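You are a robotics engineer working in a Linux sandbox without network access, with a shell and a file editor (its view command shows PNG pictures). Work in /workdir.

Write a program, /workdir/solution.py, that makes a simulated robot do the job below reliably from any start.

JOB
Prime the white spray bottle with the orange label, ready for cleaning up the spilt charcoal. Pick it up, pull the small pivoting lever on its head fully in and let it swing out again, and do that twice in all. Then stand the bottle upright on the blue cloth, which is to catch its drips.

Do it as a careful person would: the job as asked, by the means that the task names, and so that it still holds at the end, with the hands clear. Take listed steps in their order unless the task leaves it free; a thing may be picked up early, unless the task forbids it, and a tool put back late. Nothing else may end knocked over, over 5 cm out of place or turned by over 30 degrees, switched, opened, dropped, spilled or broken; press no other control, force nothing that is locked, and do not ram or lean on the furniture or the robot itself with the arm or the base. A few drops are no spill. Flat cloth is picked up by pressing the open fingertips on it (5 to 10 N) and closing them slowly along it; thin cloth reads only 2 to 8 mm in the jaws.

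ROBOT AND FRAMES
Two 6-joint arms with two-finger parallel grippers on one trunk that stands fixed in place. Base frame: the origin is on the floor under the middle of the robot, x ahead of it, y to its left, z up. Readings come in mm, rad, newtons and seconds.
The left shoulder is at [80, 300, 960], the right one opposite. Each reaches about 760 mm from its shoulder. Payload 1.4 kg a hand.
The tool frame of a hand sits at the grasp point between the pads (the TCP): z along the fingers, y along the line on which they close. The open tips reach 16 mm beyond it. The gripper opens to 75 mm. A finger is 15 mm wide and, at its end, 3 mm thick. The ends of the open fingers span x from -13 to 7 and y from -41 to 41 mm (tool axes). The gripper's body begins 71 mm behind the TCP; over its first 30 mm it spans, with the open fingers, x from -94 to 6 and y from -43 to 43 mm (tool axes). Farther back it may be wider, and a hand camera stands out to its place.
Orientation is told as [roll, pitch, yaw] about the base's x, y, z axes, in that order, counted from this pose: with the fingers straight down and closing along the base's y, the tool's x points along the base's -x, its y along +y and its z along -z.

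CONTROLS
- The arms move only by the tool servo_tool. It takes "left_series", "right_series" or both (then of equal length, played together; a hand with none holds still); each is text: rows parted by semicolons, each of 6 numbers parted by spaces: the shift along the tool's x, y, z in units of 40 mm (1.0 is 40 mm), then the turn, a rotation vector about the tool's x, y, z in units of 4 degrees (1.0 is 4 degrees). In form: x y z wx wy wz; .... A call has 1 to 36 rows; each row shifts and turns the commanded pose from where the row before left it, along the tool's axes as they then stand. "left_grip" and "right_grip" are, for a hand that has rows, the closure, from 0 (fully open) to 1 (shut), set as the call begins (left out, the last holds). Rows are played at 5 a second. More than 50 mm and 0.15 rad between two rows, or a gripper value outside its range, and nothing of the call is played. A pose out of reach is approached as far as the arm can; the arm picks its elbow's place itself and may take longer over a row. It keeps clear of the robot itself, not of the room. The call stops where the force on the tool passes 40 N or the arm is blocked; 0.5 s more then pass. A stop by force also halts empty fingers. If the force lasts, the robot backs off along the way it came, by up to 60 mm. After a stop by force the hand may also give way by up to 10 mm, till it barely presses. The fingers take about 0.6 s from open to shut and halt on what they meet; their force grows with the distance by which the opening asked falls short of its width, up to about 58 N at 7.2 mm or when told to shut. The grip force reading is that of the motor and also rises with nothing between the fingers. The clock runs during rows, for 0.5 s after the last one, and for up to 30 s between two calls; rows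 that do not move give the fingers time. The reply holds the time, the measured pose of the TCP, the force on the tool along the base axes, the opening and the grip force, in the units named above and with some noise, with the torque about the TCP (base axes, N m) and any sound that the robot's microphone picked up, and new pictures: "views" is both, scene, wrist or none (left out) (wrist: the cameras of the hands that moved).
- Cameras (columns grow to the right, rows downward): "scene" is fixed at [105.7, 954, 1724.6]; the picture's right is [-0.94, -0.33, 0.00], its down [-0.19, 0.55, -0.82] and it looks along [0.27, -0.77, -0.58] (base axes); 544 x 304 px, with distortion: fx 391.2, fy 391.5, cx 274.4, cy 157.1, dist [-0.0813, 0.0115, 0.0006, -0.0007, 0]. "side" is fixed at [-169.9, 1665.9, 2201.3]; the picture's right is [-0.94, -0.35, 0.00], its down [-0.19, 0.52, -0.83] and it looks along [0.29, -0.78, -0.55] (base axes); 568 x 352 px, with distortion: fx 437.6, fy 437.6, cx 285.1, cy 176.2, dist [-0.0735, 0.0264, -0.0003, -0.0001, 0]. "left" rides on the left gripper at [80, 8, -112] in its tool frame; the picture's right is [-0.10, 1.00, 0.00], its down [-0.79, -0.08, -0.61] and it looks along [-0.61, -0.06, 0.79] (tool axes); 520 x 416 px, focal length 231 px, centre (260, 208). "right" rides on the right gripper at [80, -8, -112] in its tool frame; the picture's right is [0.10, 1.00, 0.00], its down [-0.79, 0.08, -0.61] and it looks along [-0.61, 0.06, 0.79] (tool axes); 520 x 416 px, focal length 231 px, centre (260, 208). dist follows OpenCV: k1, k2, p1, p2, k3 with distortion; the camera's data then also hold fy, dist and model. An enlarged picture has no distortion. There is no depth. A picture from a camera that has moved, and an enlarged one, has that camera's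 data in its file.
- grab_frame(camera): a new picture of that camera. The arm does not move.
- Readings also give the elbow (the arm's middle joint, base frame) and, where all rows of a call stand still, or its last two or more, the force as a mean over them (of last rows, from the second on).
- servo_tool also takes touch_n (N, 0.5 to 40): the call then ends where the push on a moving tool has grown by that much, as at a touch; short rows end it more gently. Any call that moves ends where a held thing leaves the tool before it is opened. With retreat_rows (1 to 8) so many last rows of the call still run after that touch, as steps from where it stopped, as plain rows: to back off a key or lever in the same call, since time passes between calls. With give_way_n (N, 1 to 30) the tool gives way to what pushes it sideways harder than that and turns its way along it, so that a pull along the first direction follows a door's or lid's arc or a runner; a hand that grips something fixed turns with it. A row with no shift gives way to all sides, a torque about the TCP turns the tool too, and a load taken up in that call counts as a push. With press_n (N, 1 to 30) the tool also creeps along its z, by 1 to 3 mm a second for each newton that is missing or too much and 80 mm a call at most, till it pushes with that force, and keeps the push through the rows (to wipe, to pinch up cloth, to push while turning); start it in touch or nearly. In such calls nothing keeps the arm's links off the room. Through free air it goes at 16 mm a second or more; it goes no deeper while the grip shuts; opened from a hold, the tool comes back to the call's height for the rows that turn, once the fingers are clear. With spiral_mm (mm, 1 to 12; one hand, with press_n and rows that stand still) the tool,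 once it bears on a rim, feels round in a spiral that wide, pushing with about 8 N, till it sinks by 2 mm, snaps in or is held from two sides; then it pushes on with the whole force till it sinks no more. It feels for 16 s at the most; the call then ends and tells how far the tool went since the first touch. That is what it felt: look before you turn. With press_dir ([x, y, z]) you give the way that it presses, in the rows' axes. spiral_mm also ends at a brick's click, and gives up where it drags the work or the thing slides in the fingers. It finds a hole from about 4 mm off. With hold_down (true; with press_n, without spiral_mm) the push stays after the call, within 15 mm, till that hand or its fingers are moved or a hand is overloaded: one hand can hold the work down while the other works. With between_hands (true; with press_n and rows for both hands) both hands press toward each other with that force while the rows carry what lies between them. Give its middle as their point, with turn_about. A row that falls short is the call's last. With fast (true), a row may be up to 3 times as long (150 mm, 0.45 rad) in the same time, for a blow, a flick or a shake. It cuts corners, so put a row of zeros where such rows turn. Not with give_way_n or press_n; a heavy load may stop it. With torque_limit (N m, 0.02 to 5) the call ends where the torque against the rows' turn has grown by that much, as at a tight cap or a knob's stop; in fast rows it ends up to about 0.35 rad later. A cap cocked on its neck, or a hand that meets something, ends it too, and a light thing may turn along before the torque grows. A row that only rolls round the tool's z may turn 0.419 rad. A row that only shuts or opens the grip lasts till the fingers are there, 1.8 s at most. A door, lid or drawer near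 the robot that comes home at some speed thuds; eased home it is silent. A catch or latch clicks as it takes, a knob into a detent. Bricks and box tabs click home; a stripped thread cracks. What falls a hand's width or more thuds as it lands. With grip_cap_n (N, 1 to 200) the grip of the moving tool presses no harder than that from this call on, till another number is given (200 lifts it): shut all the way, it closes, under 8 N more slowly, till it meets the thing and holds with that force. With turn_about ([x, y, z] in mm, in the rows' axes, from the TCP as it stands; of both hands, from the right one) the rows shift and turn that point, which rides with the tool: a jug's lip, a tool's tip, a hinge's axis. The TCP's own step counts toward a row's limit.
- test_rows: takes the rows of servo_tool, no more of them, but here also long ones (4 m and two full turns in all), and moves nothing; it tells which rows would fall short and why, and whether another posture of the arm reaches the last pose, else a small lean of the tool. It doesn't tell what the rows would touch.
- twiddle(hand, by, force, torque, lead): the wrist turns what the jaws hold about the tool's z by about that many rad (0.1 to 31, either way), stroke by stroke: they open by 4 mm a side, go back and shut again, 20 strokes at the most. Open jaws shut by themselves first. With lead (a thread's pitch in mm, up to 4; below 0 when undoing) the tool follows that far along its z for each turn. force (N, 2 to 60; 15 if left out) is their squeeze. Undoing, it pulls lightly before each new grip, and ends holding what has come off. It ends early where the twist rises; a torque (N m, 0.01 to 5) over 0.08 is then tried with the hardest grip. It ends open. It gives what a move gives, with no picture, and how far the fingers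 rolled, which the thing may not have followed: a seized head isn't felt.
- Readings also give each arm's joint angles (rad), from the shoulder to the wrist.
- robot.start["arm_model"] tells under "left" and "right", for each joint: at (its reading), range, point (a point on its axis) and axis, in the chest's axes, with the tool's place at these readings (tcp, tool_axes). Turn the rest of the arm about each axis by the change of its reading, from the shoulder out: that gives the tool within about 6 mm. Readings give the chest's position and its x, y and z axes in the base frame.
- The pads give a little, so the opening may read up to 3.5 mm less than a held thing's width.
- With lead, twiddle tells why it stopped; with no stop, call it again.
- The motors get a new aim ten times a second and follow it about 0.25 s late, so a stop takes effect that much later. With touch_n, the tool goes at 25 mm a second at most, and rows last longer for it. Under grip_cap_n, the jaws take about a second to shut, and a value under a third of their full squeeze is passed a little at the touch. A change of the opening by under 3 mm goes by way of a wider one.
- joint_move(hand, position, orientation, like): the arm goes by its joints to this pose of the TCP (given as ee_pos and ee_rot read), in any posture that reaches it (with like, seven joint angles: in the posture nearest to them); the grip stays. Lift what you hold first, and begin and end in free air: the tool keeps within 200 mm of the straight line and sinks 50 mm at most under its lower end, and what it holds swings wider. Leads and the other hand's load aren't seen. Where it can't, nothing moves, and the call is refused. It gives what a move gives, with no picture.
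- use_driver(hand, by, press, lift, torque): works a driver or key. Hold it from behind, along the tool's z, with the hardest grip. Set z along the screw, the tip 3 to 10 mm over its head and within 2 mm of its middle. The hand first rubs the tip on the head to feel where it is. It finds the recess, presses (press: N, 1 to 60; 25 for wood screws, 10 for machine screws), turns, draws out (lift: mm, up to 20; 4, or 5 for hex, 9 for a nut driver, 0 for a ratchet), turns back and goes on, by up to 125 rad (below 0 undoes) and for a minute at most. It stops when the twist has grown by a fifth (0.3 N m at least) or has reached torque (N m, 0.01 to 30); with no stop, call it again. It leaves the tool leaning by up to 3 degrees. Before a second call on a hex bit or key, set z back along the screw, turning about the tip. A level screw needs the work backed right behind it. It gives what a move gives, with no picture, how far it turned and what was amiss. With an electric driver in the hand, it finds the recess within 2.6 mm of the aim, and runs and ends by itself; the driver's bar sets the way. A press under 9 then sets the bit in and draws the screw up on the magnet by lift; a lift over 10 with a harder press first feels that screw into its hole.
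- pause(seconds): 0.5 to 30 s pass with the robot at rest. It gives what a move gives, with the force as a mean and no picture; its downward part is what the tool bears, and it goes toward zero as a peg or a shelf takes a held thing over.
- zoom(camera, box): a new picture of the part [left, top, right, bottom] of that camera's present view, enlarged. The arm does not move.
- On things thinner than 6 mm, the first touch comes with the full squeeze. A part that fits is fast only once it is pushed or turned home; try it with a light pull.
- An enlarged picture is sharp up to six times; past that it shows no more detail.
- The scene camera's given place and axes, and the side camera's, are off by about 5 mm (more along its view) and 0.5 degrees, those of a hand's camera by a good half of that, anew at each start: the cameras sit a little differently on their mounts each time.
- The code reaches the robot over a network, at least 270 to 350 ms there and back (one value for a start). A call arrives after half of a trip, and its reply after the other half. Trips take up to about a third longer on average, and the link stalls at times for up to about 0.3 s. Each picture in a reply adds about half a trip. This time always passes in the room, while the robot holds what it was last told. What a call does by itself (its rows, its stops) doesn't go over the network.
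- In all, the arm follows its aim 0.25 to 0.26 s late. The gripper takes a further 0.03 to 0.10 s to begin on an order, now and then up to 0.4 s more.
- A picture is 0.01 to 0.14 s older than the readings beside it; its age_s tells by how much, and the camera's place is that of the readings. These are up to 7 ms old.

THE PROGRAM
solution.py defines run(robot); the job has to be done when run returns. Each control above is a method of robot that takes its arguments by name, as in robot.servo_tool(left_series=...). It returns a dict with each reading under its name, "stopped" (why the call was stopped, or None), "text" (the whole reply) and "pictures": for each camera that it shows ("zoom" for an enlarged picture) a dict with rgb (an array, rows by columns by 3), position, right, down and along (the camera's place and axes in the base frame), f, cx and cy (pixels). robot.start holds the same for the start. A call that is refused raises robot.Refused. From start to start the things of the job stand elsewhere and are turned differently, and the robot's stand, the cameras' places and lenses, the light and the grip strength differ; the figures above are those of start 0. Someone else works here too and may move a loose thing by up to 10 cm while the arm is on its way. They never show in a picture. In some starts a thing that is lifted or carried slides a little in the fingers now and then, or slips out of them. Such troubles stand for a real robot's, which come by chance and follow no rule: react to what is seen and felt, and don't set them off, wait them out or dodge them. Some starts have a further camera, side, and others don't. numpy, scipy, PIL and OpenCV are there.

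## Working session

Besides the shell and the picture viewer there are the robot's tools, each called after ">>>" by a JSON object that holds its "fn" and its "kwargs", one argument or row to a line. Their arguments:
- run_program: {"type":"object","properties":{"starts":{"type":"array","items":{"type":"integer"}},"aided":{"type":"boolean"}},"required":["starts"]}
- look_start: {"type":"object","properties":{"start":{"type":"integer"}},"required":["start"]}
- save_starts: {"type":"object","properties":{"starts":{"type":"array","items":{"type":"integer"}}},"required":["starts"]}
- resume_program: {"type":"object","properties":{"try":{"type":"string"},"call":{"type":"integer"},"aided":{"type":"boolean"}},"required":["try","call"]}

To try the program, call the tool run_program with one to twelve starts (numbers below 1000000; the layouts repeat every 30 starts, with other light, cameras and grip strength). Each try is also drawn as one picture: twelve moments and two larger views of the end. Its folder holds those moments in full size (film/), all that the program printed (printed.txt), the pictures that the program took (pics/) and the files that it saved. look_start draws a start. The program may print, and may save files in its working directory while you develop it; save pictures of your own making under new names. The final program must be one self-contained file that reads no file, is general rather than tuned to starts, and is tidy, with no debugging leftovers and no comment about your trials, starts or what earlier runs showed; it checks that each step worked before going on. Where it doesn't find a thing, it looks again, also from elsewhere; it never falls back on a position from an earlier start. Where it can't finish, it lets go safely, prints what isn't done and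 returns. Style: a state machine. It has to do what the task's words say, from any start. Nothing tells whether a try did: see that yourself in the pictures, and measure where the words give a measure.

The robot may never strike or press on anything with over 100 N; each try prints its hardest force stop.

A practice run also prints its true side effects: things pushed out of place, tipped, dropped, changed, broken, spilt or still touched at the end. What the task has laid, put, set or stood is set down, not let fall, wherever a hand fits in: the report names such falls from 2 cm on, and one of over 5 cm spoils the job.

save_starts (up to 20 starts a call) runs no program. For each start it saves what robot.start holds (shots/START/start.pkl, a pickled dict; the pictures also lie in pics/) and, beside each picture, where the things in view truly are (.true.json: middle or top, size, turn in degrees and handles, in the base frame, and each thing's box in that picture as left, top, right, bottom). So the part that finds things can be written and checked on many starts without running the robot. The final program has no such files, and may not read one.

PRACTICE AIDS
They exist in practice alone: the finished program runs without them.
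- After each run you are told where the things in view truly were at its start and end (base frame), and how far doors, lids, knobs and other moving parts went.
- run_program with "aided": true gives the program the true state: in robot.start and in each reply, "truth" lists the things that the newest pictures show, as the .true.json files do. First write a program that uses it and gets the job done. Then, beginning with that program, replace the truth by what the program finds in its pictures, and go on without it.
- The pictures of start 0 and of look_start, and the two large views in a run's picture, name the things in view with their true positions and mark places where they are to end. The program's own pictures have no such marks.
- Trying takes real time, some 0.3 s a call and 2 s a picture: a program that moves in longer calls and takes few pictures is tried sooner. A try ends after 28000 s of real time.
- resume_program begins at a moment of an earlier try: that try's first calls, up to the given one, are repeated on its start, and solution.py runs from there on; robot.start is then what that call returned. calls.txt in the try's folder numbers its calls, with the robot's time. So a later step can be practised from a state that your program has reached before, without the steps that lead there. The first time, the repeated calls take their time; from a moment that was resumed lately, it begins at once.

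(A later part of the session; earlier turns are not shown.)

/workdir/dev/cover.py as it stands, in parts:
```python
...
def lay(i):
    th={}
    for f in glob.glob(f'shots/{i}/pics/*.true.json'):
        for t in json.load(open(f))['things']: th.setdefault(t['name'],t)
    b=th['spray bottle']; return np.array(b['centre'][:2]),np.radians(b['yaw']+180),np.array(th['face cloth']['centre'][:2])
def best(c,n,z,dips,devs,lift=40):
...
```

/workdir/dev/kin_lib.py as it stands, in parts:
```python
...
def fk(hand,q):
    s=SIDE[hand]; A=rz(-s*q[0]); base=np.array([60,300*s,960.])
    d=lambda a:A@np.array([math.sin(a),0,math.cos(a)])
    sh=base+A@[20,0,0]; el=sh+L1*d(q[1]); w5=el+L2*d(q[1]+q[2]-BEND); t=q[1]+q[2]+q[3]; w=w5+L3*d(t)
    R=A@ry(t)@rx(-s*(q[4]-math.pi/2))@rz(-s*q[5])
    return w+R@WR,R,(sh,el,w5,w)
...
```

```bash
cd /workdir; mkdir -p src; cat > src/a_head.py <<'EOF'
"""Prime the spray bottle and stand it on the cloth.

One hand lifts the bottle by its head. The other comes from the side and pinches lever and collar
together, twice. Then the bottle is stood on the cloth, by the other hand if the first cannot reach.
Lengths are in mm and angles in rad; a pose is a 4 x 4 matrix in the base frame. The bottle's own
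frame lies in the middle of its foot, with x along the nozzle and z up.
"""
import math
from collections import namedtuple
from itertools import product

import cv2
import numpy as np
from numpy.linalg import inv, norm
from scipy.spatial.transform import Rotation

DEG = math.pi / 180
UP = np.array([0.0, 0.0, 1.0])
COUNTER = 910.0


# ---------------------------------------------------------------- poses

def rot(vector):
    return Rotation.from_rotvec(vector).as_matrix()


def rotvec(matrix):
    return Rotation.from_matrix(matrix).as_rotvec()


def rx(a):
    c, s = math.cos(a), math.sin(a)
    return np.array([[1, 0, 0], [0, c, -s], [0, s, c]])


def ry(a):
    c, s = math.cos(a), math.sin(a)
    return np.array([[c, 0, s], [0, 1, 0], [-s, 0, c]])


def rz(a):
    c, s = math.cos(a), math.sin(a)
    return np.array([[c, -s, 0], [s, c, 0], [0, 0, 1]])


def frame(place=(0, 0, 0), axes=np.eye(3)):
    pose = np.eye(4)
    pose[:3, :3], pose[:3, 3] = axes, place
    return pose


def apply(pose, points):
    return np.asarray(points) @ pose[:3, :3].T + pose[:3, 3]


def blend(a, b, share):
    turn = rotvec(a[:3, :3].T @ b[:3, :3])
    return frame(a[:3, 3] + share * (b[:3, 3] - a[:3, 3]), a[:3, :3] @ rot(share * turn))


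def apart(a, b):
    """Distance and angle between two poses."""
    cosine = (np.sum(a[:3, :3] * b[:3, :3]) - 1) / 2
    return norm(a[:3, 3] - b[:3, 3]), math.acos(min(1.0, max(-1.0, cosine)))


def heading(vector):
    return math.atan2(vector[1], vector[0])


def wrap(angle):
    return (angle + math.pi) % (2 * math.pi) - math.pi


FINGERS_DOWN = np.diag([-1.0, 1.0, -1.0])


def pointing(yaw, dip):
    """Tool axes with the fingers heading along yaw, dipping below level, the camera underneath."""
    return rz(yaw) @ ry(dip - math.pi / 2) @ FINGERS_DOWN

EOF
cat > src/b_kin.py <<'EOF'

# ---------------------------------------------------------------- arm geometry

SIDES = {'left': 1, 'right': -1}
UPPER_ARM, FOREARM, WRIST_LINK, FOREARM_BEND = 264.0, 252.3, 74.3, 0.2401
WRIST_TO_TCP = np.array([43.9, 0, 165.7])
LIMITS = np.array([[-2.583, 3.019], [-1.536, 2.059], [FOREARM_BEND + 0.25, 3.054],
                   [-1.536, 1.536], [0.035, 3.107], [-2.059, 2.059]])
# How far each joint yields to the full bottle, in rad for each mm of lever.
YIELD = np.array([0, 0.098, 0.08, 0.72, 0.72, 0.72]) / 1000
# Balls (x, y, z, radius in tool axes) round the open fingers, the gripper, its camera and the wrist.
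HAND_BALLS = np.array([[-4, 36, 0, 18], [-4, -36, 0, 18], [-22, 46, -30, 30], [-22, -46, -30, 30],
                       [-62, 44, -62, 36], [-62, -44, -62, 36], [-20, 44, -66, 32], [-20, -44, -66, 32],
                       [-44, 0, -112, 56], [-44, 0, -166, 46], [-105, 0, -166, 46],
                       [40, 0, -135, 24], [95, 0, -128, 26]], float)


def mount(side):
    return np.array([60.0, 300.0 * side, 960.0])


def forward(side, q):
    """The tool's pose, and the places of shoulder, elbow and the two wrist joints."""
    plane, pitch = rz(-side * q[0]), q[1] + q[2] + q[3]
    angles = np.array([math.pi / 2, q[1], q[1] + q[2] - FOREARM_BEND, pitch])
    links = np.array([20, UPPER_ARM, FOREARM, WRIST_LINK])[:, None] * (
        np.outer(np.sin(angles), plane[:, 0]) + np.outer(np.cos(angles), UP))
    joints = mount(side) + np.cumsum(links, 0)
    axes = plane @ ry(pitch) @ rx(-side * (q[4] - math.pi / 2)) @ rz(-side * q[5])
    return frame(joints[3] + axes @ WRIST_TO_TCP, axes), joints


def inverse(side, pose):
    """The joint angles for a tool pose; the arm is left straight where it is too short."""
    wrist = pose[:3, 3] - pose[:3, :3] @ WRIST_TO_TCP - mount(side)
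    swing = heading(wrist)
    axes = rz(-swing) @ pose[:3, :3]
    pitch = (math.atan2(axes[0, 2], axes[2, 2]) + 1.2) % (2 * math.pi) - 1.2
    out = math.hypot(wrist[0], wrist[1]) - 20 - WRIST_LINK * math.sin(pitch)
    up = wrist[2] - WRIST_LINK * math.cos(pitch)
    cosine = (out ** 2 + up ** 2 - UPPER_ARM ** 2 - FOREARM ** 2) / (2 * UPPER_ARM * FOREARM)
    elbow = math.acos(min(1.0, max(-1.0, cosine)))
    shoulder = math.atan2(out, up) - math.atan2(FOREARM * math.sin(elbow), UPPER_ARM + FOREARM * math.cos(elbow))
    elbow += FOREARM_BEND
    return np.array([-side * swing, shoulder, elbow, pitch - shoulder - elbow,
                     math.pi / 2 + side * math.asin(min(1.0, max(-1.0, axes[1, 2]))),
                     -side * math.atan2(axes[1, 0], axes[1, 1])])


def margin(q):
    """How far the joints are from their nearest limit."""
    return min((q - LIMITS[:, 0]).min(), (LIMITS[:, 1] - q).min())


def sag(side, q):
    """How far the joints yield to the bottle hanging at the TCP, and how far that lowers the TCP."""
    pose, joints = forward(side, q)
    across = rz(-side * q[0])[:, 1]
    wrist = np.cross(joints[3] - joints[2], across) / WRIST_LINK
    axes = np.array([UP, across, across, across, side * wrist, -side * pose[:3, 2]])
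    levers = -np.cross(axes, pose[:3, 3] - joints[[0, 0, 1, 2, 3, 3]])[:, 2]
    return YIELD * levers, YIELD @ levers ** 2


def balls(side, q):
    """Balls (x, y, z, radius) round the whole arm."""
    pose, joints = forward(side, q)
    share = np.array([0, 0.25, 0.5, 0.75])[:, None]
    links = np.vstack([a + share * (b - a) for a, b in zip(joints[:2], joints[1:3])] + [joints[2]])
    return np.vstack([np.c_[links, np.full(len(links), 44)], np.c_[apply(pose, HAND_BALLS[:, :3]), HAND_BALLS[:, 3]]])


def gap(these, those):
    """The least distance between two sets of balls."""
    return (norm(these[:, None, :3] - those[:, :3], axis=2) - these[:, 3:] - those[:, 3]).min()

EOF
cat > dev/t_plan.py <<'EOF'
import sys; sys.path.insert(0,'dev')
exec(open('src/a_head.py').read()+open('src/b_kin.py').read())
import kin_lib as K, cover, time
rng=np.random.default_rng(0)
for s,h in ((1,'left'),(-1,'right')):
    q=np.array([.3,.2,1.5,-.3,1.0,.4]); T,_=forward(s,q); p,R,_=K.fk(h,q); print(abs(T[:3,3]-p).max(),abs(T[:3,:3]-R).max(),abs(inverse(s,T)-q).max())
    num=np.array([(forward(s,q)[0][2,3]-forward(s,q+d*1e-5)[0][2,3])/1e-5 for d in np.eye(6)])*YIELD
    print(np.round(num,4),np.round(sag(s,q)[0],4))
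print(sag(-1,inverse(-1,frame([597,-118,1195],pointing(28*DEG,8*DEG)))))
for i in range(30):
    c,n,cl=cover.lay(i); out=[]
    for s in (-1,1):
        best=[]
        for back in (0,1):
          for dev in (0,10,-10,20,-20,30,-30,40,-40):
            for dip in (6,):
                R=pointing(n+back*math.pi+dev*DEG,dip*DEG); p=np.r_[c,1162]
                qs=[inverse(s,frame(p-d*R[:,2]+l*UP,R)) for d,l in ((0,0),(120,0),(0,20))]
                m=min(map(margin,qs))
                if m>0.1: best.append((abs(dev),round(sag(s,qs[2])[1]),round(float(m),2),back))
        # place
        pl=None
        for off in range(0,100,5):
            d=mount(s)[:2]-cl; pp=cl+off*d/norm(d)
            ok=[(round(sag(s,q)[1]),y) for y in range(-100,101,5) for q in [inverse(s,frame(np.r_[pp,1210],pointing(y*DEG,6*DEG)))] if margin(q)>0.08 and sag(s,q)[1]<86]
            if ok: pl=(off,min(ok)); break
        out.append((sorted(best)[:1],pl))
    print(i,c,round(n/DEG)%360,cl,'R',*out[0],'L',*out[1])
EOF
python3 dev/t_plan.py
```

```text
2.2737367544323206e-13 0.0 4.996003610813204e-16
[ 0.      0.0501  0.0367  0.15   -0.0127 -0.0095] [ 0.      0.0501  0.0367  0.15   -0.0127 -0.0095]
2.2737367544323206e-13 0.0 4.996003610813204e-16
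[ 0.      0.0501  0.0367  0.15   -0.0127 -0.0095] [-0.      0.0501  0.0367  0.15   -0.0127 -0.0095]
(array([-0.        ,  0.05350001,  0.03784217,  0.16385623,  0.00360126,
       -0.        ]), np.float64(84.41512397874106))
0 [ 583. -126.] 28 [572.  78.] R [(0, 84, 1.0, 0)] (5, (83, 60)) L [] (0, (51, -75))
1 [ 674. -135.] 40 [522. 178.] R [(0, 84, 0.31, 0)] (30, (85, 25)) L [] (0, (37, -75))
2 [ 550. -242.] 13 [672. 128.] R [(0, 79, 0.96, 0)] None L [] (0, (86, 5))
3 [ 648. -121.] 74 [522.  78.] R [(20, 71, 0.27, 0)] (0, (66, 0)) L [] (0, (40, 35))
4 [ 644. -200.] 355 [622. 178.] R [(0, 86, 0.76, 0)] None L [] (0, (55, -60))
5 [ 539. -223.] 6 [672. 128.] R [(0, 79, 0.94, 0)] None L [] (0, (86, 5))
6 [ 411. -227.] 336 [522. 128.] R [(10, 51, 0.26, 0)] (0, (84, 20)) L [(0, 77, 0.16, 0)] (0, (39, -80))
7 [613. -88.] 36 [572. 128.] R [(0, 86, 0.76, 0)] (35, (86, 20)) L [] (0, (45, -75))
8 [442. -65.] 205 [572. 178.] R [(0, 75, 0.88, 1)] (70, (83, 20)) L [(20, 50, 0.17, 1)] (0, (42, 45))
9 [613. -77.] 57 [522. 128.] R [(0, 71, 0.49, 0)] (0, (84, 20)) L [] (0, (39, -80))
10 [ 575. -208.] 209 [572. 128.] R [(0, 76, 0.87, 1)] (35, (86, 20)) L [] (0, (45, -75))
11 [ 538. -137.] 174 [572.  78.] R [(0, 69, 0.67, 1)] (5, (83, 60)) L [(10, 84, 0.11, 1)] (0, (51, -75))
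12 [ 531. -176.] 322 [572. 178.] R [(10, 51, 0.22, 0)] (70, (83, 20)) L [(10, 98, 0.12, 0)] (0, (42, 45))
13 [ 471. -215.] 131 [572.  78.] R [(20, 44, 0.14, 1)] (5, (83, 60)) L [(0, 97, 0.28, 1)] (0, (51, -75))
14 [ 640. -114.] 179 [522. 128.] R [(0, 85, 0.62, 1)] (0, (84, 20)) L [] (0, (39, -80))
15 [ 553. -285.] 151 [572.  78.] R [(0, 62, 0.49, 1)] (5, (83, 60)) L [] (0, (51, -75))
16 [558. -78.] 146 [572. 128.] R [(10, 53, 0.2, 1)] (35, (86, 20)) L [(0, 94, 0.59, 1)] (0, (45, -75))
17 [ 524. -162.] 202 [572. 128.] R [(0, 79, 0.94, 1)] (35, (86, 20)) L [] (0, (45, -75))
18 [502. -53.] 5 [522. 178.] R [(0, 70, 0.69, 0)] (30, (85, 25)) L [(0, 59, 0.3, 0)] (0, (37, -75))
19 [ 580. -153.] 148 [572. 178.] R [(0, 53, 0.2, 1)] (70, (83, 20)) L [] (0, (42, 45))
20 [ 502. -191.] 179 [622. 178.] R [(0, 71, 0.91, 1)] None L [(30, 92, 0.12, 1)] (0, (55, -60))
21 [ 707. -132.] 29 [522. 128.] R [(10, 98, 0.14, 0)] (0, (84, 20)) L [] (0, (39, -80))
22 [ 458. -144.] 85 [572. 178.] R [(20, 43, 0.11, 0)] (70, (83, 20)) L [(0, 60, 0.16, 1)] (0, (42, 45))
23 [ 454. -175.] 268 [572. 128.] R [(30, 44, 0.13, 1)] (35, (86, 20)) L [(10, 76, 0.37, 0)] (0, (45, -75))
24 [650. -94.] 353 [522. 178.] R [(0, 81, 0.4, 0)] (30, (85, 25)) L [] (0, (37, -75))
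25 [ 643. -144.] 351 [572.  78.] R [(0, 81, 0.6, 0)] (5, (83, 60)) L [] (0, (51, -75))
26 [ 495. -222.] 35 [522. 128.] R [(0, 62, 0.55, 0)] (0, (84, 20)) L [] (0, (39, -80))
27 [ 509. -214.] 265 [572.  78.] R [(30, 46, 0.15, 1)] (5, (83, 60)) L [] (0, (51, -75))
28 [507. -63.] 275 [572. 178.] R [(20, 49, 0.17, 1)] (70, (83, 20)) L [(0, 58, 0.27, 0)] (0, (42, 45))
29 [ 606. -100.] 35 [572. 128.] R [(0, 85, 0.82, 0)] (35, (86, 20)) L [] (0, (45, -75))
```

```bash
cd /workdir; cat > src/c_vis.py <<'EOF'

# ---------------------------------------------------------------- pictures

class Picture:
    """A camera's picture with its geometry, and maps (0 to 1) of what looks orange, white and blue."""

    def __init__(self, data):
        self.eye = np.array(data['position'], float)
        u, _, v = np.linalg.svd(np.array([data['right'], data['down'], data['along']], float))
        self.axes = u @ v
        self.focal = np.array([data['f'], data.get('fy', data['f'])], float)
        self.centre = np.array([data['cx'], data['cy']], float) - 0.5
        self.distortion = np.array(data.get('dist', [0, 0]), float)[:2]
        self.colour = cv2.GaussianBlur(np.asarray(data['rgb'], np.float32)[..., :3], (0, 0), 0.7)
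        self.size = np.array(self.colour.shape[1::-1])
        r, g, b = np.moveaxis(self.colour, 2, 0)
        warmth = (r - b) / (r + b + 8)
        self.orange = (ramp(warmth, 0.36, 0.56) * ramp((r - g) / (r + g + 8), 0.14, 0.24)
                       * ramp(r, 35, 60) * ramp((g - b) / (g + 8), 0, 0.15))
        self.white = ramp(np.abs(warmth), 0.22, 0.10) * ramp(g, 70, 150)
        self.blue = ramp(warmth, -0.08, -0.22) * ramp(b, 25, 45)

    def depth(self, points):
        return (points - self.eye) @ self.axes[2]

    def stretch(self, xy):
        r2 = np.minimum((xy ** 2).sum(-1, keepdims=True), 1.0)
        return 1 + self.distortion[0] * r2 + self.distortion[1] * r2 * r2

    def project(self, points):
        local = (points - self.eye) @ self.axes.T
        xy = local[..., :2] / np.maximum(local[..., 2:], 1.0)
        return self.centre + self.focal * xy * self.stretch(xy)

    def ray(self, pixels):
        xy = seen = (np.asarray(pixels, float) - self.centre) / self.focal
        for _ in range(4):
            xy = seen / self.stretch(xy)
        return np.concatenate([xy, np.ones_like(xy[..., :1])], -1) @ self.axes

    def at_height(self, pixels, z):
        ray = self.ray(pixels)
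        return self.eye + ray * (z - self.eye[2]) / np.where(np.abs(ray[..., 2:]) < 1e-3, 1e-3, ray[..., 2:])

    def inside(self, pixels, border=0):
        return np.all((pixels >= border) & (pixels <= self.size - 1 - border), -1)


def ramp(values, zero, one):
    return np.clip((values - zero) / (one - zero), 0, 1)


def within_work_area(place):
    return 300 < place[0] < 920 and -520 < place[1] < 420


Cloth = namedtuple('Cloth', 'middle corners whole')


def find_cloth(pictures):
    """The rectangle round the blue patch on the counter, from all these pictures together."""
    outline, whole = [], False
    for picture in pictures:
        patches = cv2.findContours((picture.blue > 0.5).astype(np.uint8), cv2.RETR_EXTERNAL, cv2.CHAIN_APPROX_SIMPLE)[0]
        for patch in patches:
            points = picture.at_height(patch[:, 0], COUNTER + 5)
            flat = points[:, :2].astype(np.float32)
            if (3000 < cv2.contourArea(flat) < 150000 and within_work_area(points.mean(0))
                    and picture.depth(points).min() > 0):
                outline.append(flat)
    if not outline:
        return None
    hull = cv2.convexHull(np.vstack(outline))
    box = cv2.minAreaRect(hull)
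    short, long = sorted(box[1])
    if short < 120 or long > 400:
        return None
    whole = short > 0.88 * long and cv2.contourArea(hull) > 0.85 * short * long
    return Cloth(np.array(box[0]), cv2.boxPoints(box), whole)


# ---------------------------------------------------------------- the bottle's shape, matched to pictures

BACKGROUND, WHITE, ORANGE, LABEL = range(4)
HALF_THICKNESS = 29.2
COLLAR_PLACE = np.array([0.0, 0.0, 218.0])
LABEL_PLACE = np.array([0.0, 0.0, 55.0])
Part = namedtuple('Part', 'colour points')


def ring(z, half_width, half_thickness, squareness=2.0):
    angles = np.linspace(0, 2 * math.pi, 32, endpoint=False)
    circle = np.c_[np.cos(angles), np.sin(angles)]
    return np.c_[np.sign(circle) * np.abs(circle) ** (2 / squareness) * [half_width, half_thickness], np.full(32, z)]


def turned(colour, low, high):
    return Part(colour, np.vstack([ring(*low), ring(*high)]))


def slab(colour, half_thickness, outline):
    return Part(colour, np.array([(x, y, z) for x, z in outline for y in (-half_thickness, half_thickness)], float))


SECTIONS = [(0, 48, 25, 2.5), (6, 52.5, 27.1, 2.5), (55, 52.7, HALF_THICKNESS, 2.5), (100, 52.7, HALF_THICKNESS, 2.5),
            (115, 48.9, 27.5, 2.5), (130, 41.5, 24.5, 2.5), (150, 30.4, 20.8, 2.25), (172, 18.4, 16.5),
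            (186, 13.4, 13.4), (209.4, 13.7, 13.7)]
BODY = [turned(LABEL if low[0] < 100 else WHITE, low, high) for low, high in zip(SECTIONS, SECTIONS[1:])]
COLLAR = [turned(ORANGE, (209.4, 16.2, 16.2), (226.8, 16.2, 16.2)), turned(ORANGE, (226.8, 10.6, 10.6), (239.8, 10.6, 10.6))]
HEAD = slab(WHITE, 11.1, [(43.6, 270.1), (-23.2, 267), (-31.6, 259), (-37, 239.8), (12, 239.8), (43.6, 250.3)])
TAIL = slab(WHITE, 11.1, [(-37, 239.8), (-39.2, 232.1), (-32.9, 227), (-16, 239.8)])
NOZZLE = slab(ORANGE, 7.1, [(43.6, 252.7), (57.6, 252.7), (57.6, 267.5), (43.6, 267.5)])
LEVER = [slab(ORANGE, 5.9, [(30.9, 246.1), (39.3, 248.9), (46.5, 221.9), (39.5, 221.9)]),
         slab(ORANGE, 5.9, [(39.5, 221.9), (46.5, 221.9), (43.7, 202), (38.2, 202)])]
BOTTLE_BALLS = np.array([[x, 0, z, 38] for x in (-24, 24) for z in (20, 65, 110)]
                        + [[0, 0, 155, 32], [0, 0, 200, 24], [-18, 0, 248, 28], [34, 0, 252, 26], [40, 0, 215, 18]], float)


def far_to_near(eye):
    """The bottle's convex parts in the order in which they hide each other from this place in its frame."""
    def stacked(parts):
        return sorted(parts, key=lambda part: -abs(part.points[:, 2].mean() - eye[2]))
    column = stacked(BODY[-1:] + COLLAR)
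    if abs(eye[0]) < 17:
        middle = LEVER + [TAIL] + column
    else:
        middle = [TAIL] + column + LEVER if eye[0] > 0 else LEVER + column + [TAIL]
    top = [HEAD, NOZZLE] if eye[0] > 44 else [NOZZLE, HEAD]
    low = stacked(BODY[:-1])
    if eye[2] > 244:
        return low + middle + top
    return top + low + middle if eye[2] > 186 else top + middle + low


Outline = namedtuple('Outline', 'colour points pixels depths')


def outlines(picture, pose):
    found = []
    for part in far_to_near(apply(inv(pose), picture.eye)):
        world = apply(pose, part.points)
        depths = picture.depth(world)
        if depths.min() > 12:
            pixels = picture.project(world)
            hull = cv2.convexHull(pixels.astype(np.float32), clockwise=False, returnPoints=False)[:, 0]
            found.append(Outline(part.colour, part.points[hull], pixels[hull], depths[hull]))
    return found


def paint(lines, values, size, origin=0, scale=1.0):
    canvas = np.zeros(size[::-1], np.uint8)
    for line, value in zip(lines, values):
        corners = np.round(np.clip((line.pixels - origin) * scale, -3e4, 3e4) * 16).astype(np.int32)
        cv2.fillConvexPoly(canvas, corners, int(value), shift=4)
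    return canvas


def slide(picture, pose, window):
    """Shift the bottle across the view, by up to window, to where its colours fit best: (score, pose)."""
    lines = outlines(picture, pose)
    collar = apply(pose, COLLAR_PLACE)
    if not lines or picture.depth(collar) < 30:
        return -1.0, pose
    per_mm = picture.focal[0] / picture.depth(collar)
    scale = min(1.0, 0.5 / per_mm)
    pixels, middle = np.vstack([line.pixels for line in lines]), picture.project(collar)
    low = np.maximum(pixels.min(0), middle - 230 * per_mm) - 8 * per_mm
    high = np.minimum(pixels.max(0), middle + 230 * per_mm) + 8 * per_mm
    size, play = np.maximum(np.ceil((high - low) * scale).astype(int), 1), int(window * per_mm * scale) + 1
    template = paint(lines, [line.colour for line in lines], size, low, scale)
    orange, white = template == ORANGE, template == WHITE
    if orange.sum() < 3 or white.sum() < 3:
        return -1.0, pose

    def near(mask, distance):
        width = 2 * max(1, round(distance * per_mm * scale)) + 1
        return cv2.dilate(mask.astype(np.uint8), np.ones((width, width), np.uint8)) > 0

    def correlate(image, kernel):
        warp = np.c_[np.eye(2) / scale, low - play / scale]
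        crop = cv2.warpAffine(image, warp, tuple(size + 2 * play), flags=cv2.INTER_LINEAR | cv2.WARP_INVERSE_MAP)
        return cv2.matchTemplate(crop, kernel.astype(np.float32), cv2.TM_CCORR)

    round_orange = near(orange, 8) & ~orange & (template != LABEL)
    round_white = near(white, 6) & (template == BACKGROUND)
    scores = (correlate(picture.orange, (1.0 * orange - round_orange) / orange.sum())
              + 0.5 * correlate(picture.white, white / white.sum() - round_white / max(round_white.sum(), 1)))
    _, score, _, at = cv2.minMaxLoc(scores)
    ray = picture.ray(middle + (np.array(at) - play) / scale)
    return score, frame(picture.eye + ray * picture.depth(collar) - collar) @ pose


def visible_edges(picture, pose, spacing=3.0):
    """Points on the bottle's visible edges, their normals in the picture, and the side that is orange."""
    lines = outlines(picture, pose)
    owners = paint(lines, range(1, len(lines) + 1), picture.size)
    colours = np.array([BACKGROUND] + [line.colour for line in lines])
    found = [np.zeros((0, 6))]
    for number, line in enumerate(lines, 1):
        steps = np.roll(line.pixels, -1, 0) - line.pixels
        lengths = norm(steps, axis=1) + 1e-9
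        ends = np.r_[0, np.cumsum(lengths)]
        run = np.arange(spacing / 2, min(ends[-1], 6000), spacing)
        edge = np.searchsorted(ends, run) - 1
        share = ((run - ends[edge]) / lengths[edge])[:, None]
        pixels, normals = line.pixels[edge] + share * steps[edge], steps[edge, ::-1] * [1, -1] / lengths[edge, None]
        keep = picture.inside(pixels, 4)
        edge, share, pixels, normals = edge[keep], share[keep], pixels[keep], normals[keep]
        inner, outer = (owners[tuple(np.round(pixels + out * normals).astype(int).T[::-1])] for out in (-1.5, 2.0))
        beyond = colours[outer]
        keep = ((inner == number) & (outer < number) & (beyond != line.colour) & (beyond != LABEL)
                & ((line.colour != LABEL) | (beyond == BACKGROUND)))
        first, second = line.depths[edge, None], np.roll(line.depths, -1)[edge, None]
        share = share * first / (share * first + (1 - share) * second)
        points = line.points[edge] + share * (np.roll(line.points, -1, 0) - line.points)[edge]
        found.append(np.c_[points, normals, float(line.colour == ORANGE) - (beyond == ORANGE)][keep])
    found = np.vstack(found)
    return found[:, :3], found[:, 3:5], found[:, 5]


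def nearest_edges(picture, pixels, normals, orange_side, reach):
    """Along each normal, the offset and strength of the likeliest edge within reach pixels."""
    offsets = np.arange(-reach - 2, reach + 2.01, 0.5)
    grid = (pixels[:, None] + offsets[None, :, None] * normals[:, None]).astype(np.float32)
    colour, orange = (cv2.remap(image, grid[..., 0], grid[..., 1], cv2.INTER_LINEAR, borderMode=cv2.BORDER_REPLICATE)
                      for image in (picture.colour, picture.orange))
    step, light, side = norm(colour[:, 5:-3] - colour[:, 3:-5], axis=2), colour.max(2), orange_side[:, None]
    plausible = np.where(side != 0, ramp(side * (orange[:, :-8] - orange[:, 8:]), 0, 0.67),
                         ramp(light[:, :-8], 50, 90) * ramp(light[:, 8:], 35, 85))
    peak = np.zeros_like(step, bool)
    peak[:, 1:-1] = (step[:, 1:-1] >= step[:, :-2]) & (step[:, 1:-1] > step[:, 2:])
    strength, offsets = peak * plausible * step / (step + 10), offsets[4:-4]
    best = np.clip(np.argmax(strength * np.exp(-0.5 * (offsets / reach) ** 2), 1), 1, len(offsets) - 2)
    each = np.arange(len(best))
    before, at, after = (step[each, best + k] for k in (-1, 0, 1))
    fraction = np.clip((before - after) / np.minimum(before - 2 * at + after, -1e-6), -1, 1)
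    return offsets[best] + 0.25 * fraction, strength[each, best]


Sighting = namedtuple('Sighting', 'support pose')


def refine(picture, guess, doubt, reaches=(8, 8, 6, 4, 3, 2, 2)):
    """Fit the bottle's edges to the picture's. doubt is the guess's spread: three shifts, three turns.

    The support is the share of the edges that were found, with the orange ones counting double.
    """
    pose, stiffness = guess, 1 / np.array(doubt, float) ** 2
    for reach in reaches:
        points, normals, side = visible_edges(picture, pose)
        if len(points) < 20:
            return Sighting(0.0, guess)
        pixels = picture.project(apply(pose, points))
        offsets, strength = nearest_edges(picture, pixels, normals, side, reach)
        goals = pixels + offsets[:, None] * normals
        for _ in range(3):
            collar, world = apply(pose, COLLAR_PLACE), apply(pose, points)
            pixels = picture.project(world)
            misses = ((goals - pixels) * normals).sum(1)
            slopes = np.stack([((picture.project(world + step) - pixels) * normals).sum(1) * 100
                               for step in np.eye(3) / 100], 1)
            slopes = np.c_[slopes, np.cross(world - collar, slopes)]
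            weights = strength ** 2 * np.where(side != 0, 1.0, 0.5) / (1 + (misses / (0.35 * reach)) ** 2)
            drift = np.r_[apply(guess, COLLAR_PLACE) - collar, rotvec(guess[:3, :3] @ pose[:3, :3].T)]
            change = np.linalg.solve(slopes.T @ (slopes * weights[:, None]) + np.diag(stiffness),
                                     slopes.T @ (weights * misses) + stiffness * drift)
            pose = frame(collar + change[:3], rot(change[3:])) @ frame(-collar) @ pose
    hit = (np.abs(misses) < 1.3) & (strength > 0.25)
    orange, white = (hit[kind].sum() / max(kind.sum(), 15) for kind in (side != 0, side == 0))
    return Sighting((2 * orange + white) / 3, pose)


def track(picture, guess, window, doubt, yaws=(0,)):
    """The best fit near a guess: up to window across the view, a little along it, turned by these yaws."""
    collar = apply(guess, COLLAR_PLACE)
    along = (collar - picture.eye) * min(0.1, window / norm(collar - picture.eye))
    tries = [slide(picture, frame(collar + k * along, rz(yaw)) @ frame(-collar) @ guess, window)
             for yaw in yaws for k in (-1, 0, 1)]
    tries.sort(key=lambda tried: -tried[0])
    return max((refine(picture, pose, doubt) for _, pose in tries[:2 + len(yaws) // 2]), key=lambda seen: seen.support)


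# How the bottle can rest on the counter: its axes, and the height of its foot's middle.
STANDING = [(np.eye(3), 0.0)]
LYING = [(rx(face * math.pi / 2), HALF_THICKNESS) for face in (1, -1)]


def is_upright(pose):
    return pose[2, 2] > math.cos(25 * DEG)


def search(picture, stances, near=None):
    """Look for the bottle resting on the counter wherever the picture shows orange."""
    _, _, stats, spots = cv2.connectedComponentsWithStats((picture.orange > 0.4).astype(np.uint8))
    spots = spots[1:][np.argsort(-stats[1:, cv2.CC_STAT_AREA])]
    tries = []
    for (axes, height), anchor in product(stances, (COLLAR_PLACE, LABEL_PLACE)):
        places = []
        for place in picture.at_height(spots, COUNTER + height + (axes @ anchor)[2]):
            if (within_work_area(place) and picture.depth(place) > 50 and len(places) < 5
                    and all(norm(place - other) > 40 for other in places)):
                places.append(place)
        for place, yaw in product(places, np.arange(0, 360, 20) * DEG):
            score, pose = slide(picture, frame(place, rz(yaw) @ axes) @ frame(-anchor), 50)
            collar = apply(pose, COLLAR_PLACE)
            rested = picture.at_height(picture.project(collar), collar[2] + COUNTER + height - pose[2, 3])
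            tries.append((score, frame(rested - collar) @ pose))
    tries.sort(key=lambda tried: -tried[0])
    fits = [refine(picture, pose, (30, 30, 8, 0.02, 0.02, 0.3), (4, 3, 3, 2, 2)) for _, pose in tries[:8]]
    return max(fits, key=lambda seen: seen.support, default=Sighting(0.0, None))

EOF
cat > dev/lib.py <<'EOF'
import json,glob,time,sys,os
exec(''.join(open('/workdir/src/'+f).read() for f in sorted(os.listdir('/workdir/src')) if f.endswith('.py')))
def load(f):
    f=f.replace('.png',''); d=json.load(open(f+'.json')); d['rgb']=cv2.imread(f+'.png')[...,::-1]; p=Picture(d); p.raw=d['rgb']; return p
def draw(pic,pose,z=2):
    im=cv2.resize(np.ascontiguousarray(pic.raw[...,::-1]),None,fx=z,fy=z,interpolation=cv2.INTER_CUBIC)
    if pose is not None:
        pts,n,s=visible_edges(pic,pose,2.0)
        for q,k in zip(pic.project(apply(pose,pts)),s): cv2.circle(im,tuple(np.round((q+.5)*z-.5).astype(int)),1,(255,255,0) if k else (0,200,0),-1)
    return im
def lay(i):
    th={}
    for f in glob.glob(f'/workdir/shots/{i%30}/pics/*.true.json'):
        for t in json.load(open(f))['things']: th.setdefault(t['name'],t)
    b=th['spray bottle']; n=np.radians(b['yaw']+180)
    return frame(np.r_[b['centre'][:2],910],rz(n))@frame([-2.5,0,0]),np.array(th['face cloth']['centre'][:2])
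EOF
cat > dev/t_find.py <<'EOF'
exec(open('/workdir/dev/lib.py').read())
for i in range(40):
    B,cl=lay(i); o=[]
    for cam in ('scene','side'):
        p=load(f'shots/{i}/pics/000_{cam}'); t=time.time(); s=search(p,STANDING); c=find_cloth([p])
        o.append('%.2f %s %4.0f'%(s.support,np.round(s.pose[:2,3]-B[:2,3]),wrap(heading(s.pose[:,0])-heading(B[:,0]))/DEG) if s.pose is not None else None)
        o.append((np.round(c.middle-cl).tolist(),c.whole) if c else None)
    print(i,*o,'%.1f'%(time.time()-t))
EOF
python3 dev/t_find.py
```

```text
0 0.90 [ 10. -17.]   -2 ([8.0, -2.0], True) 0.60 [ 12. -20.]   -2 ([12.0, -7.0], True) 0.4
1 0.96 [  4. -11.]   -2 ([2.0, 1.0], True) 0.60 [-2.  9.]   -8 ([1.0, 12.0], False) 0.3
2 0.91 [ 0. -8.]    1 ([-6.0, -10.0], False) 0.67 [ 2. -3.]   -5 ([-0.0, 3.0], True) 0.3
3 0.85 [ 2. -2.]    0 ([-2.0, -4.0], True) 0.95 [ 0. -3.]   -0 ([-3.0, -37.0], False) 0.4
4 0.87 [ 9. -3.]   -1 ([9.0, -4.0], True) 0.99 [4. 3.]   -1 ([1.0, 3.0], True) 0.5
5 0.77 [15. -9.]   -2 ([11.0, 10.0], True) 0.73 [ 14. -14.]   -5 ([10.0, -0.0], True) 0.5
6 0.98 [-6. -5.]   -0 ([-3.0, -22.0], False) 0.82 [ 3. -3.]    0 ([2.0, -4.0], True) 0.7
7 0.85 [-4.  5.]   -3 ([-10.0, 15.0], False) 0.52 [ 3. 10.]  -15 ([-0.0, 13.0], False) 0.4
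8 0.95 [-5.  1.]    2 ([-6.0, 1.0], True) 0.83 [-3.  5.]   -1 ([-2.0, 8.0], False) 0.3
9 0.98 [ 4. -7.]   -2 ([3.0, -1.0], True) 0.96 [-6.  3.]   -1 ([-6.0, 9.0], False) 0.4
10 0.69 [ -1. -10.]    1 ([-3.0, -6.0], False) 0.57 [-13.  -4.]   23 ([-16.0, -3.0], False) 0.2
11 0.91 [ -6. -15.]    2 ([-1.0, -7.0], True) 0.58 [-4. -6.]   17 ([-2.0, -3.0], True) 0.2
12 0.86 [-5. 22.]    0 ([-1.0, 28.0], True) 0.91 [-2. -6.]   -0 ([-5.0, -11.0], True) 0.7
13 0.93 [8. 3.]   -1 ([9.0, 1.0], True) 0.91 [-4.  4.]   -0 ([-1.0, 6.0], True) 0.4
14 0.96 [-1. -2.]   -1 ([4.0, -2.0], True) 0.84 [ 2. -2.]   -1 ([5.0, -1.0], False) 0.3
15 0.90 [5. 6.]    0 ([2.0, -5.0], True) 0.91 [2. 2.]    1 ([5.0, 2.0], True) 0.4
16 0.96 [ 2. -7.]    0 ([18.0, -3.0], False) 0.80 [ 7. -2.]   -0 ([19.0, 7.0], False) 0.9
17 0.96 [9. 1.]   -0 ([11.0, -1.0], True) 0.87 [-5. -3.]    1 ([-1.0, -1.0], True) 0.4
18 0.77 [4. 2.]   -1 ([42.0, -6.0], False) 0.96 [ 5. -3.]   -1 ([3.0, -42.0], False) 0.7
19 0.94 [-5.  2.]    0 ([-7.0, 0.0], True) 0.92 [-2.  0.]   -1 ([-4.0, -7.0], True) 0.5
20 0.83 [-6. -1.]    0 ([-2.0, -5.0], True) 0.95 [-3.  7.]    0 ([-2.0, 5.0], True) 0.5
21 0.90 [-5. -1.]   -0 ([-9.0, -3.0], True) 0.73 [ 1. -5.]   -2 ([5.0, 3.0], False) 0.4
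22 0.91 [14.  0.]   -1 ([11.0, -1.0], True) 0.99 [-5. -8.]   -2 ([-6.0, -7.0], True) 0.4
23 0.84 [8. 2.]    0 ([10.0, 5.0], True) 0.88 [ 5. -3.]    1 ([10.0, 0.0], True) 0.3
24 0.93 [  0. -23.]    1 ([-4.0, -28.0], False) 0.78 [8. 1.]   -0 ([9.0, 2.0], True) 0.2
25 0.91 [-11. -17.]   -3 ([-9.0, -4.0], True) 0.61 [-4.  4.]   -9 ([-3.0, 4.0], True) 0.4
26 0.80 [  0. -19.]   -1 ([-2.0, -42.0], False) 0.89 [  2. -10.]   -4 ([14.0, -3.0], True) 0.5
27 0.84 [-2. -7.]    0 ([-1.0, -7.0], True) 0.89 [-2. -6.]    1 ([-2.0, -10.0], True) 0.2
28 0.87 [-2. -7.]    1 ([-5.0, -11.0], True) 0.97 [-1. -2.]    1 ([2.0, -1.0], True) 0.3
29 0.84 [ 0. -8.]   -1 ([-5.0, -0.0], True) 0.75 [-0.  4.]   -1 ([-4.0, 4.0], True) 0.5
30 0.88 [ 18. -29.]   -4 ([23.0, -15.0], False) 0.54 [-5. 19.]   11 ([-5.0, 23.0], True) 0.4
31 0.96 [ 13. -21.]   -2 ([23.0, -28.0], False) 0.91 [1. 6.]    1 ([1.0, 7.0], True) 0.5
32 0.76 [ 24. -27.]   -0 ([17.0, -7.0], False) 0.57 [  2. -12.]   -8 ([4.0, -2.0], True) 0.4
33 0.91 [ 5. -5.]    0 ([2.0, -8.0], True) 0.93 [ 1. -7.]   -1 ([-0.0, -3.0], True) 0.5
34 0.97 [11. -6.]    1 ([10.0, -0.0], True) 0.79 [-3. -3.]   -0 ([-6.0, -9.0], True) 0.2
35 0.91 [-5. -3.]   -1 ([-11.0, -2.0], True) 0.92 [ 13. -13.]   -0 ([13.0, -4.0], True) 0.5
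36 0.95 [ -6. -23.]   -1 ([-2.0, -10.0], True) 0.88 [3. 5.]    0 ([2.0, 5.0], True) 0.4
37 0.96 [ 4. -6.]   -1 ([-3.0, -2.0], True) 0.77 [-1. -3.]   -5 ([-1.0, 1.0], False) 0.5
38 0.88 [ 2. -8.]    0 ([4.0, -6.0], True) 0.73 [  6. -11.]   -4 ([6.0, -4.0], True) 0.3
39 0.91 [12.  0.]   -0 ([11.0, 0.0], True) 0.99 [ 2. -1.]   -1 ([3.0, 7.0], True) 0.6
```

```bash
cd /workdir; python3 - <<'EOF'
exec(open('/workdir/dev/lib.py').read())
ims=[]
for i,cam in ((6,'scene'),(6,'side'),(2,'scene'),(2,'side')):
    p=load(f'shots/{i}/pics/000_{cam}'); B,cl=lay(i); im=draw(p,None,2); e=cl[0]-187
    def line(a,b,c):
        q=p.project(np.linspace(a,b,20)); cv2.polylines(im,[np.round(q*2).astype(np.int32)],False,c,1)
    line([e,-900,910],[e,300,910],(0,255,0)); line([e+600,-900,910],[e+600,300,910],(0,255,0))
    for dx,c in ((270,(0,0,255)),(600,(255,0,0))): line([e+dx,-900,1400],[e+dx,300,1400],c)
    line([e,-280,910],[e+600,-280,910],(0,255,255))
    ims.append(cv2.resize(im,(800,470)))
cv2.imwrite('dev/v.png',np.vstack([np.hstack(ims[:2]),np.hstack(ims[2:])]))
EOF
```

```text
(no output)
```

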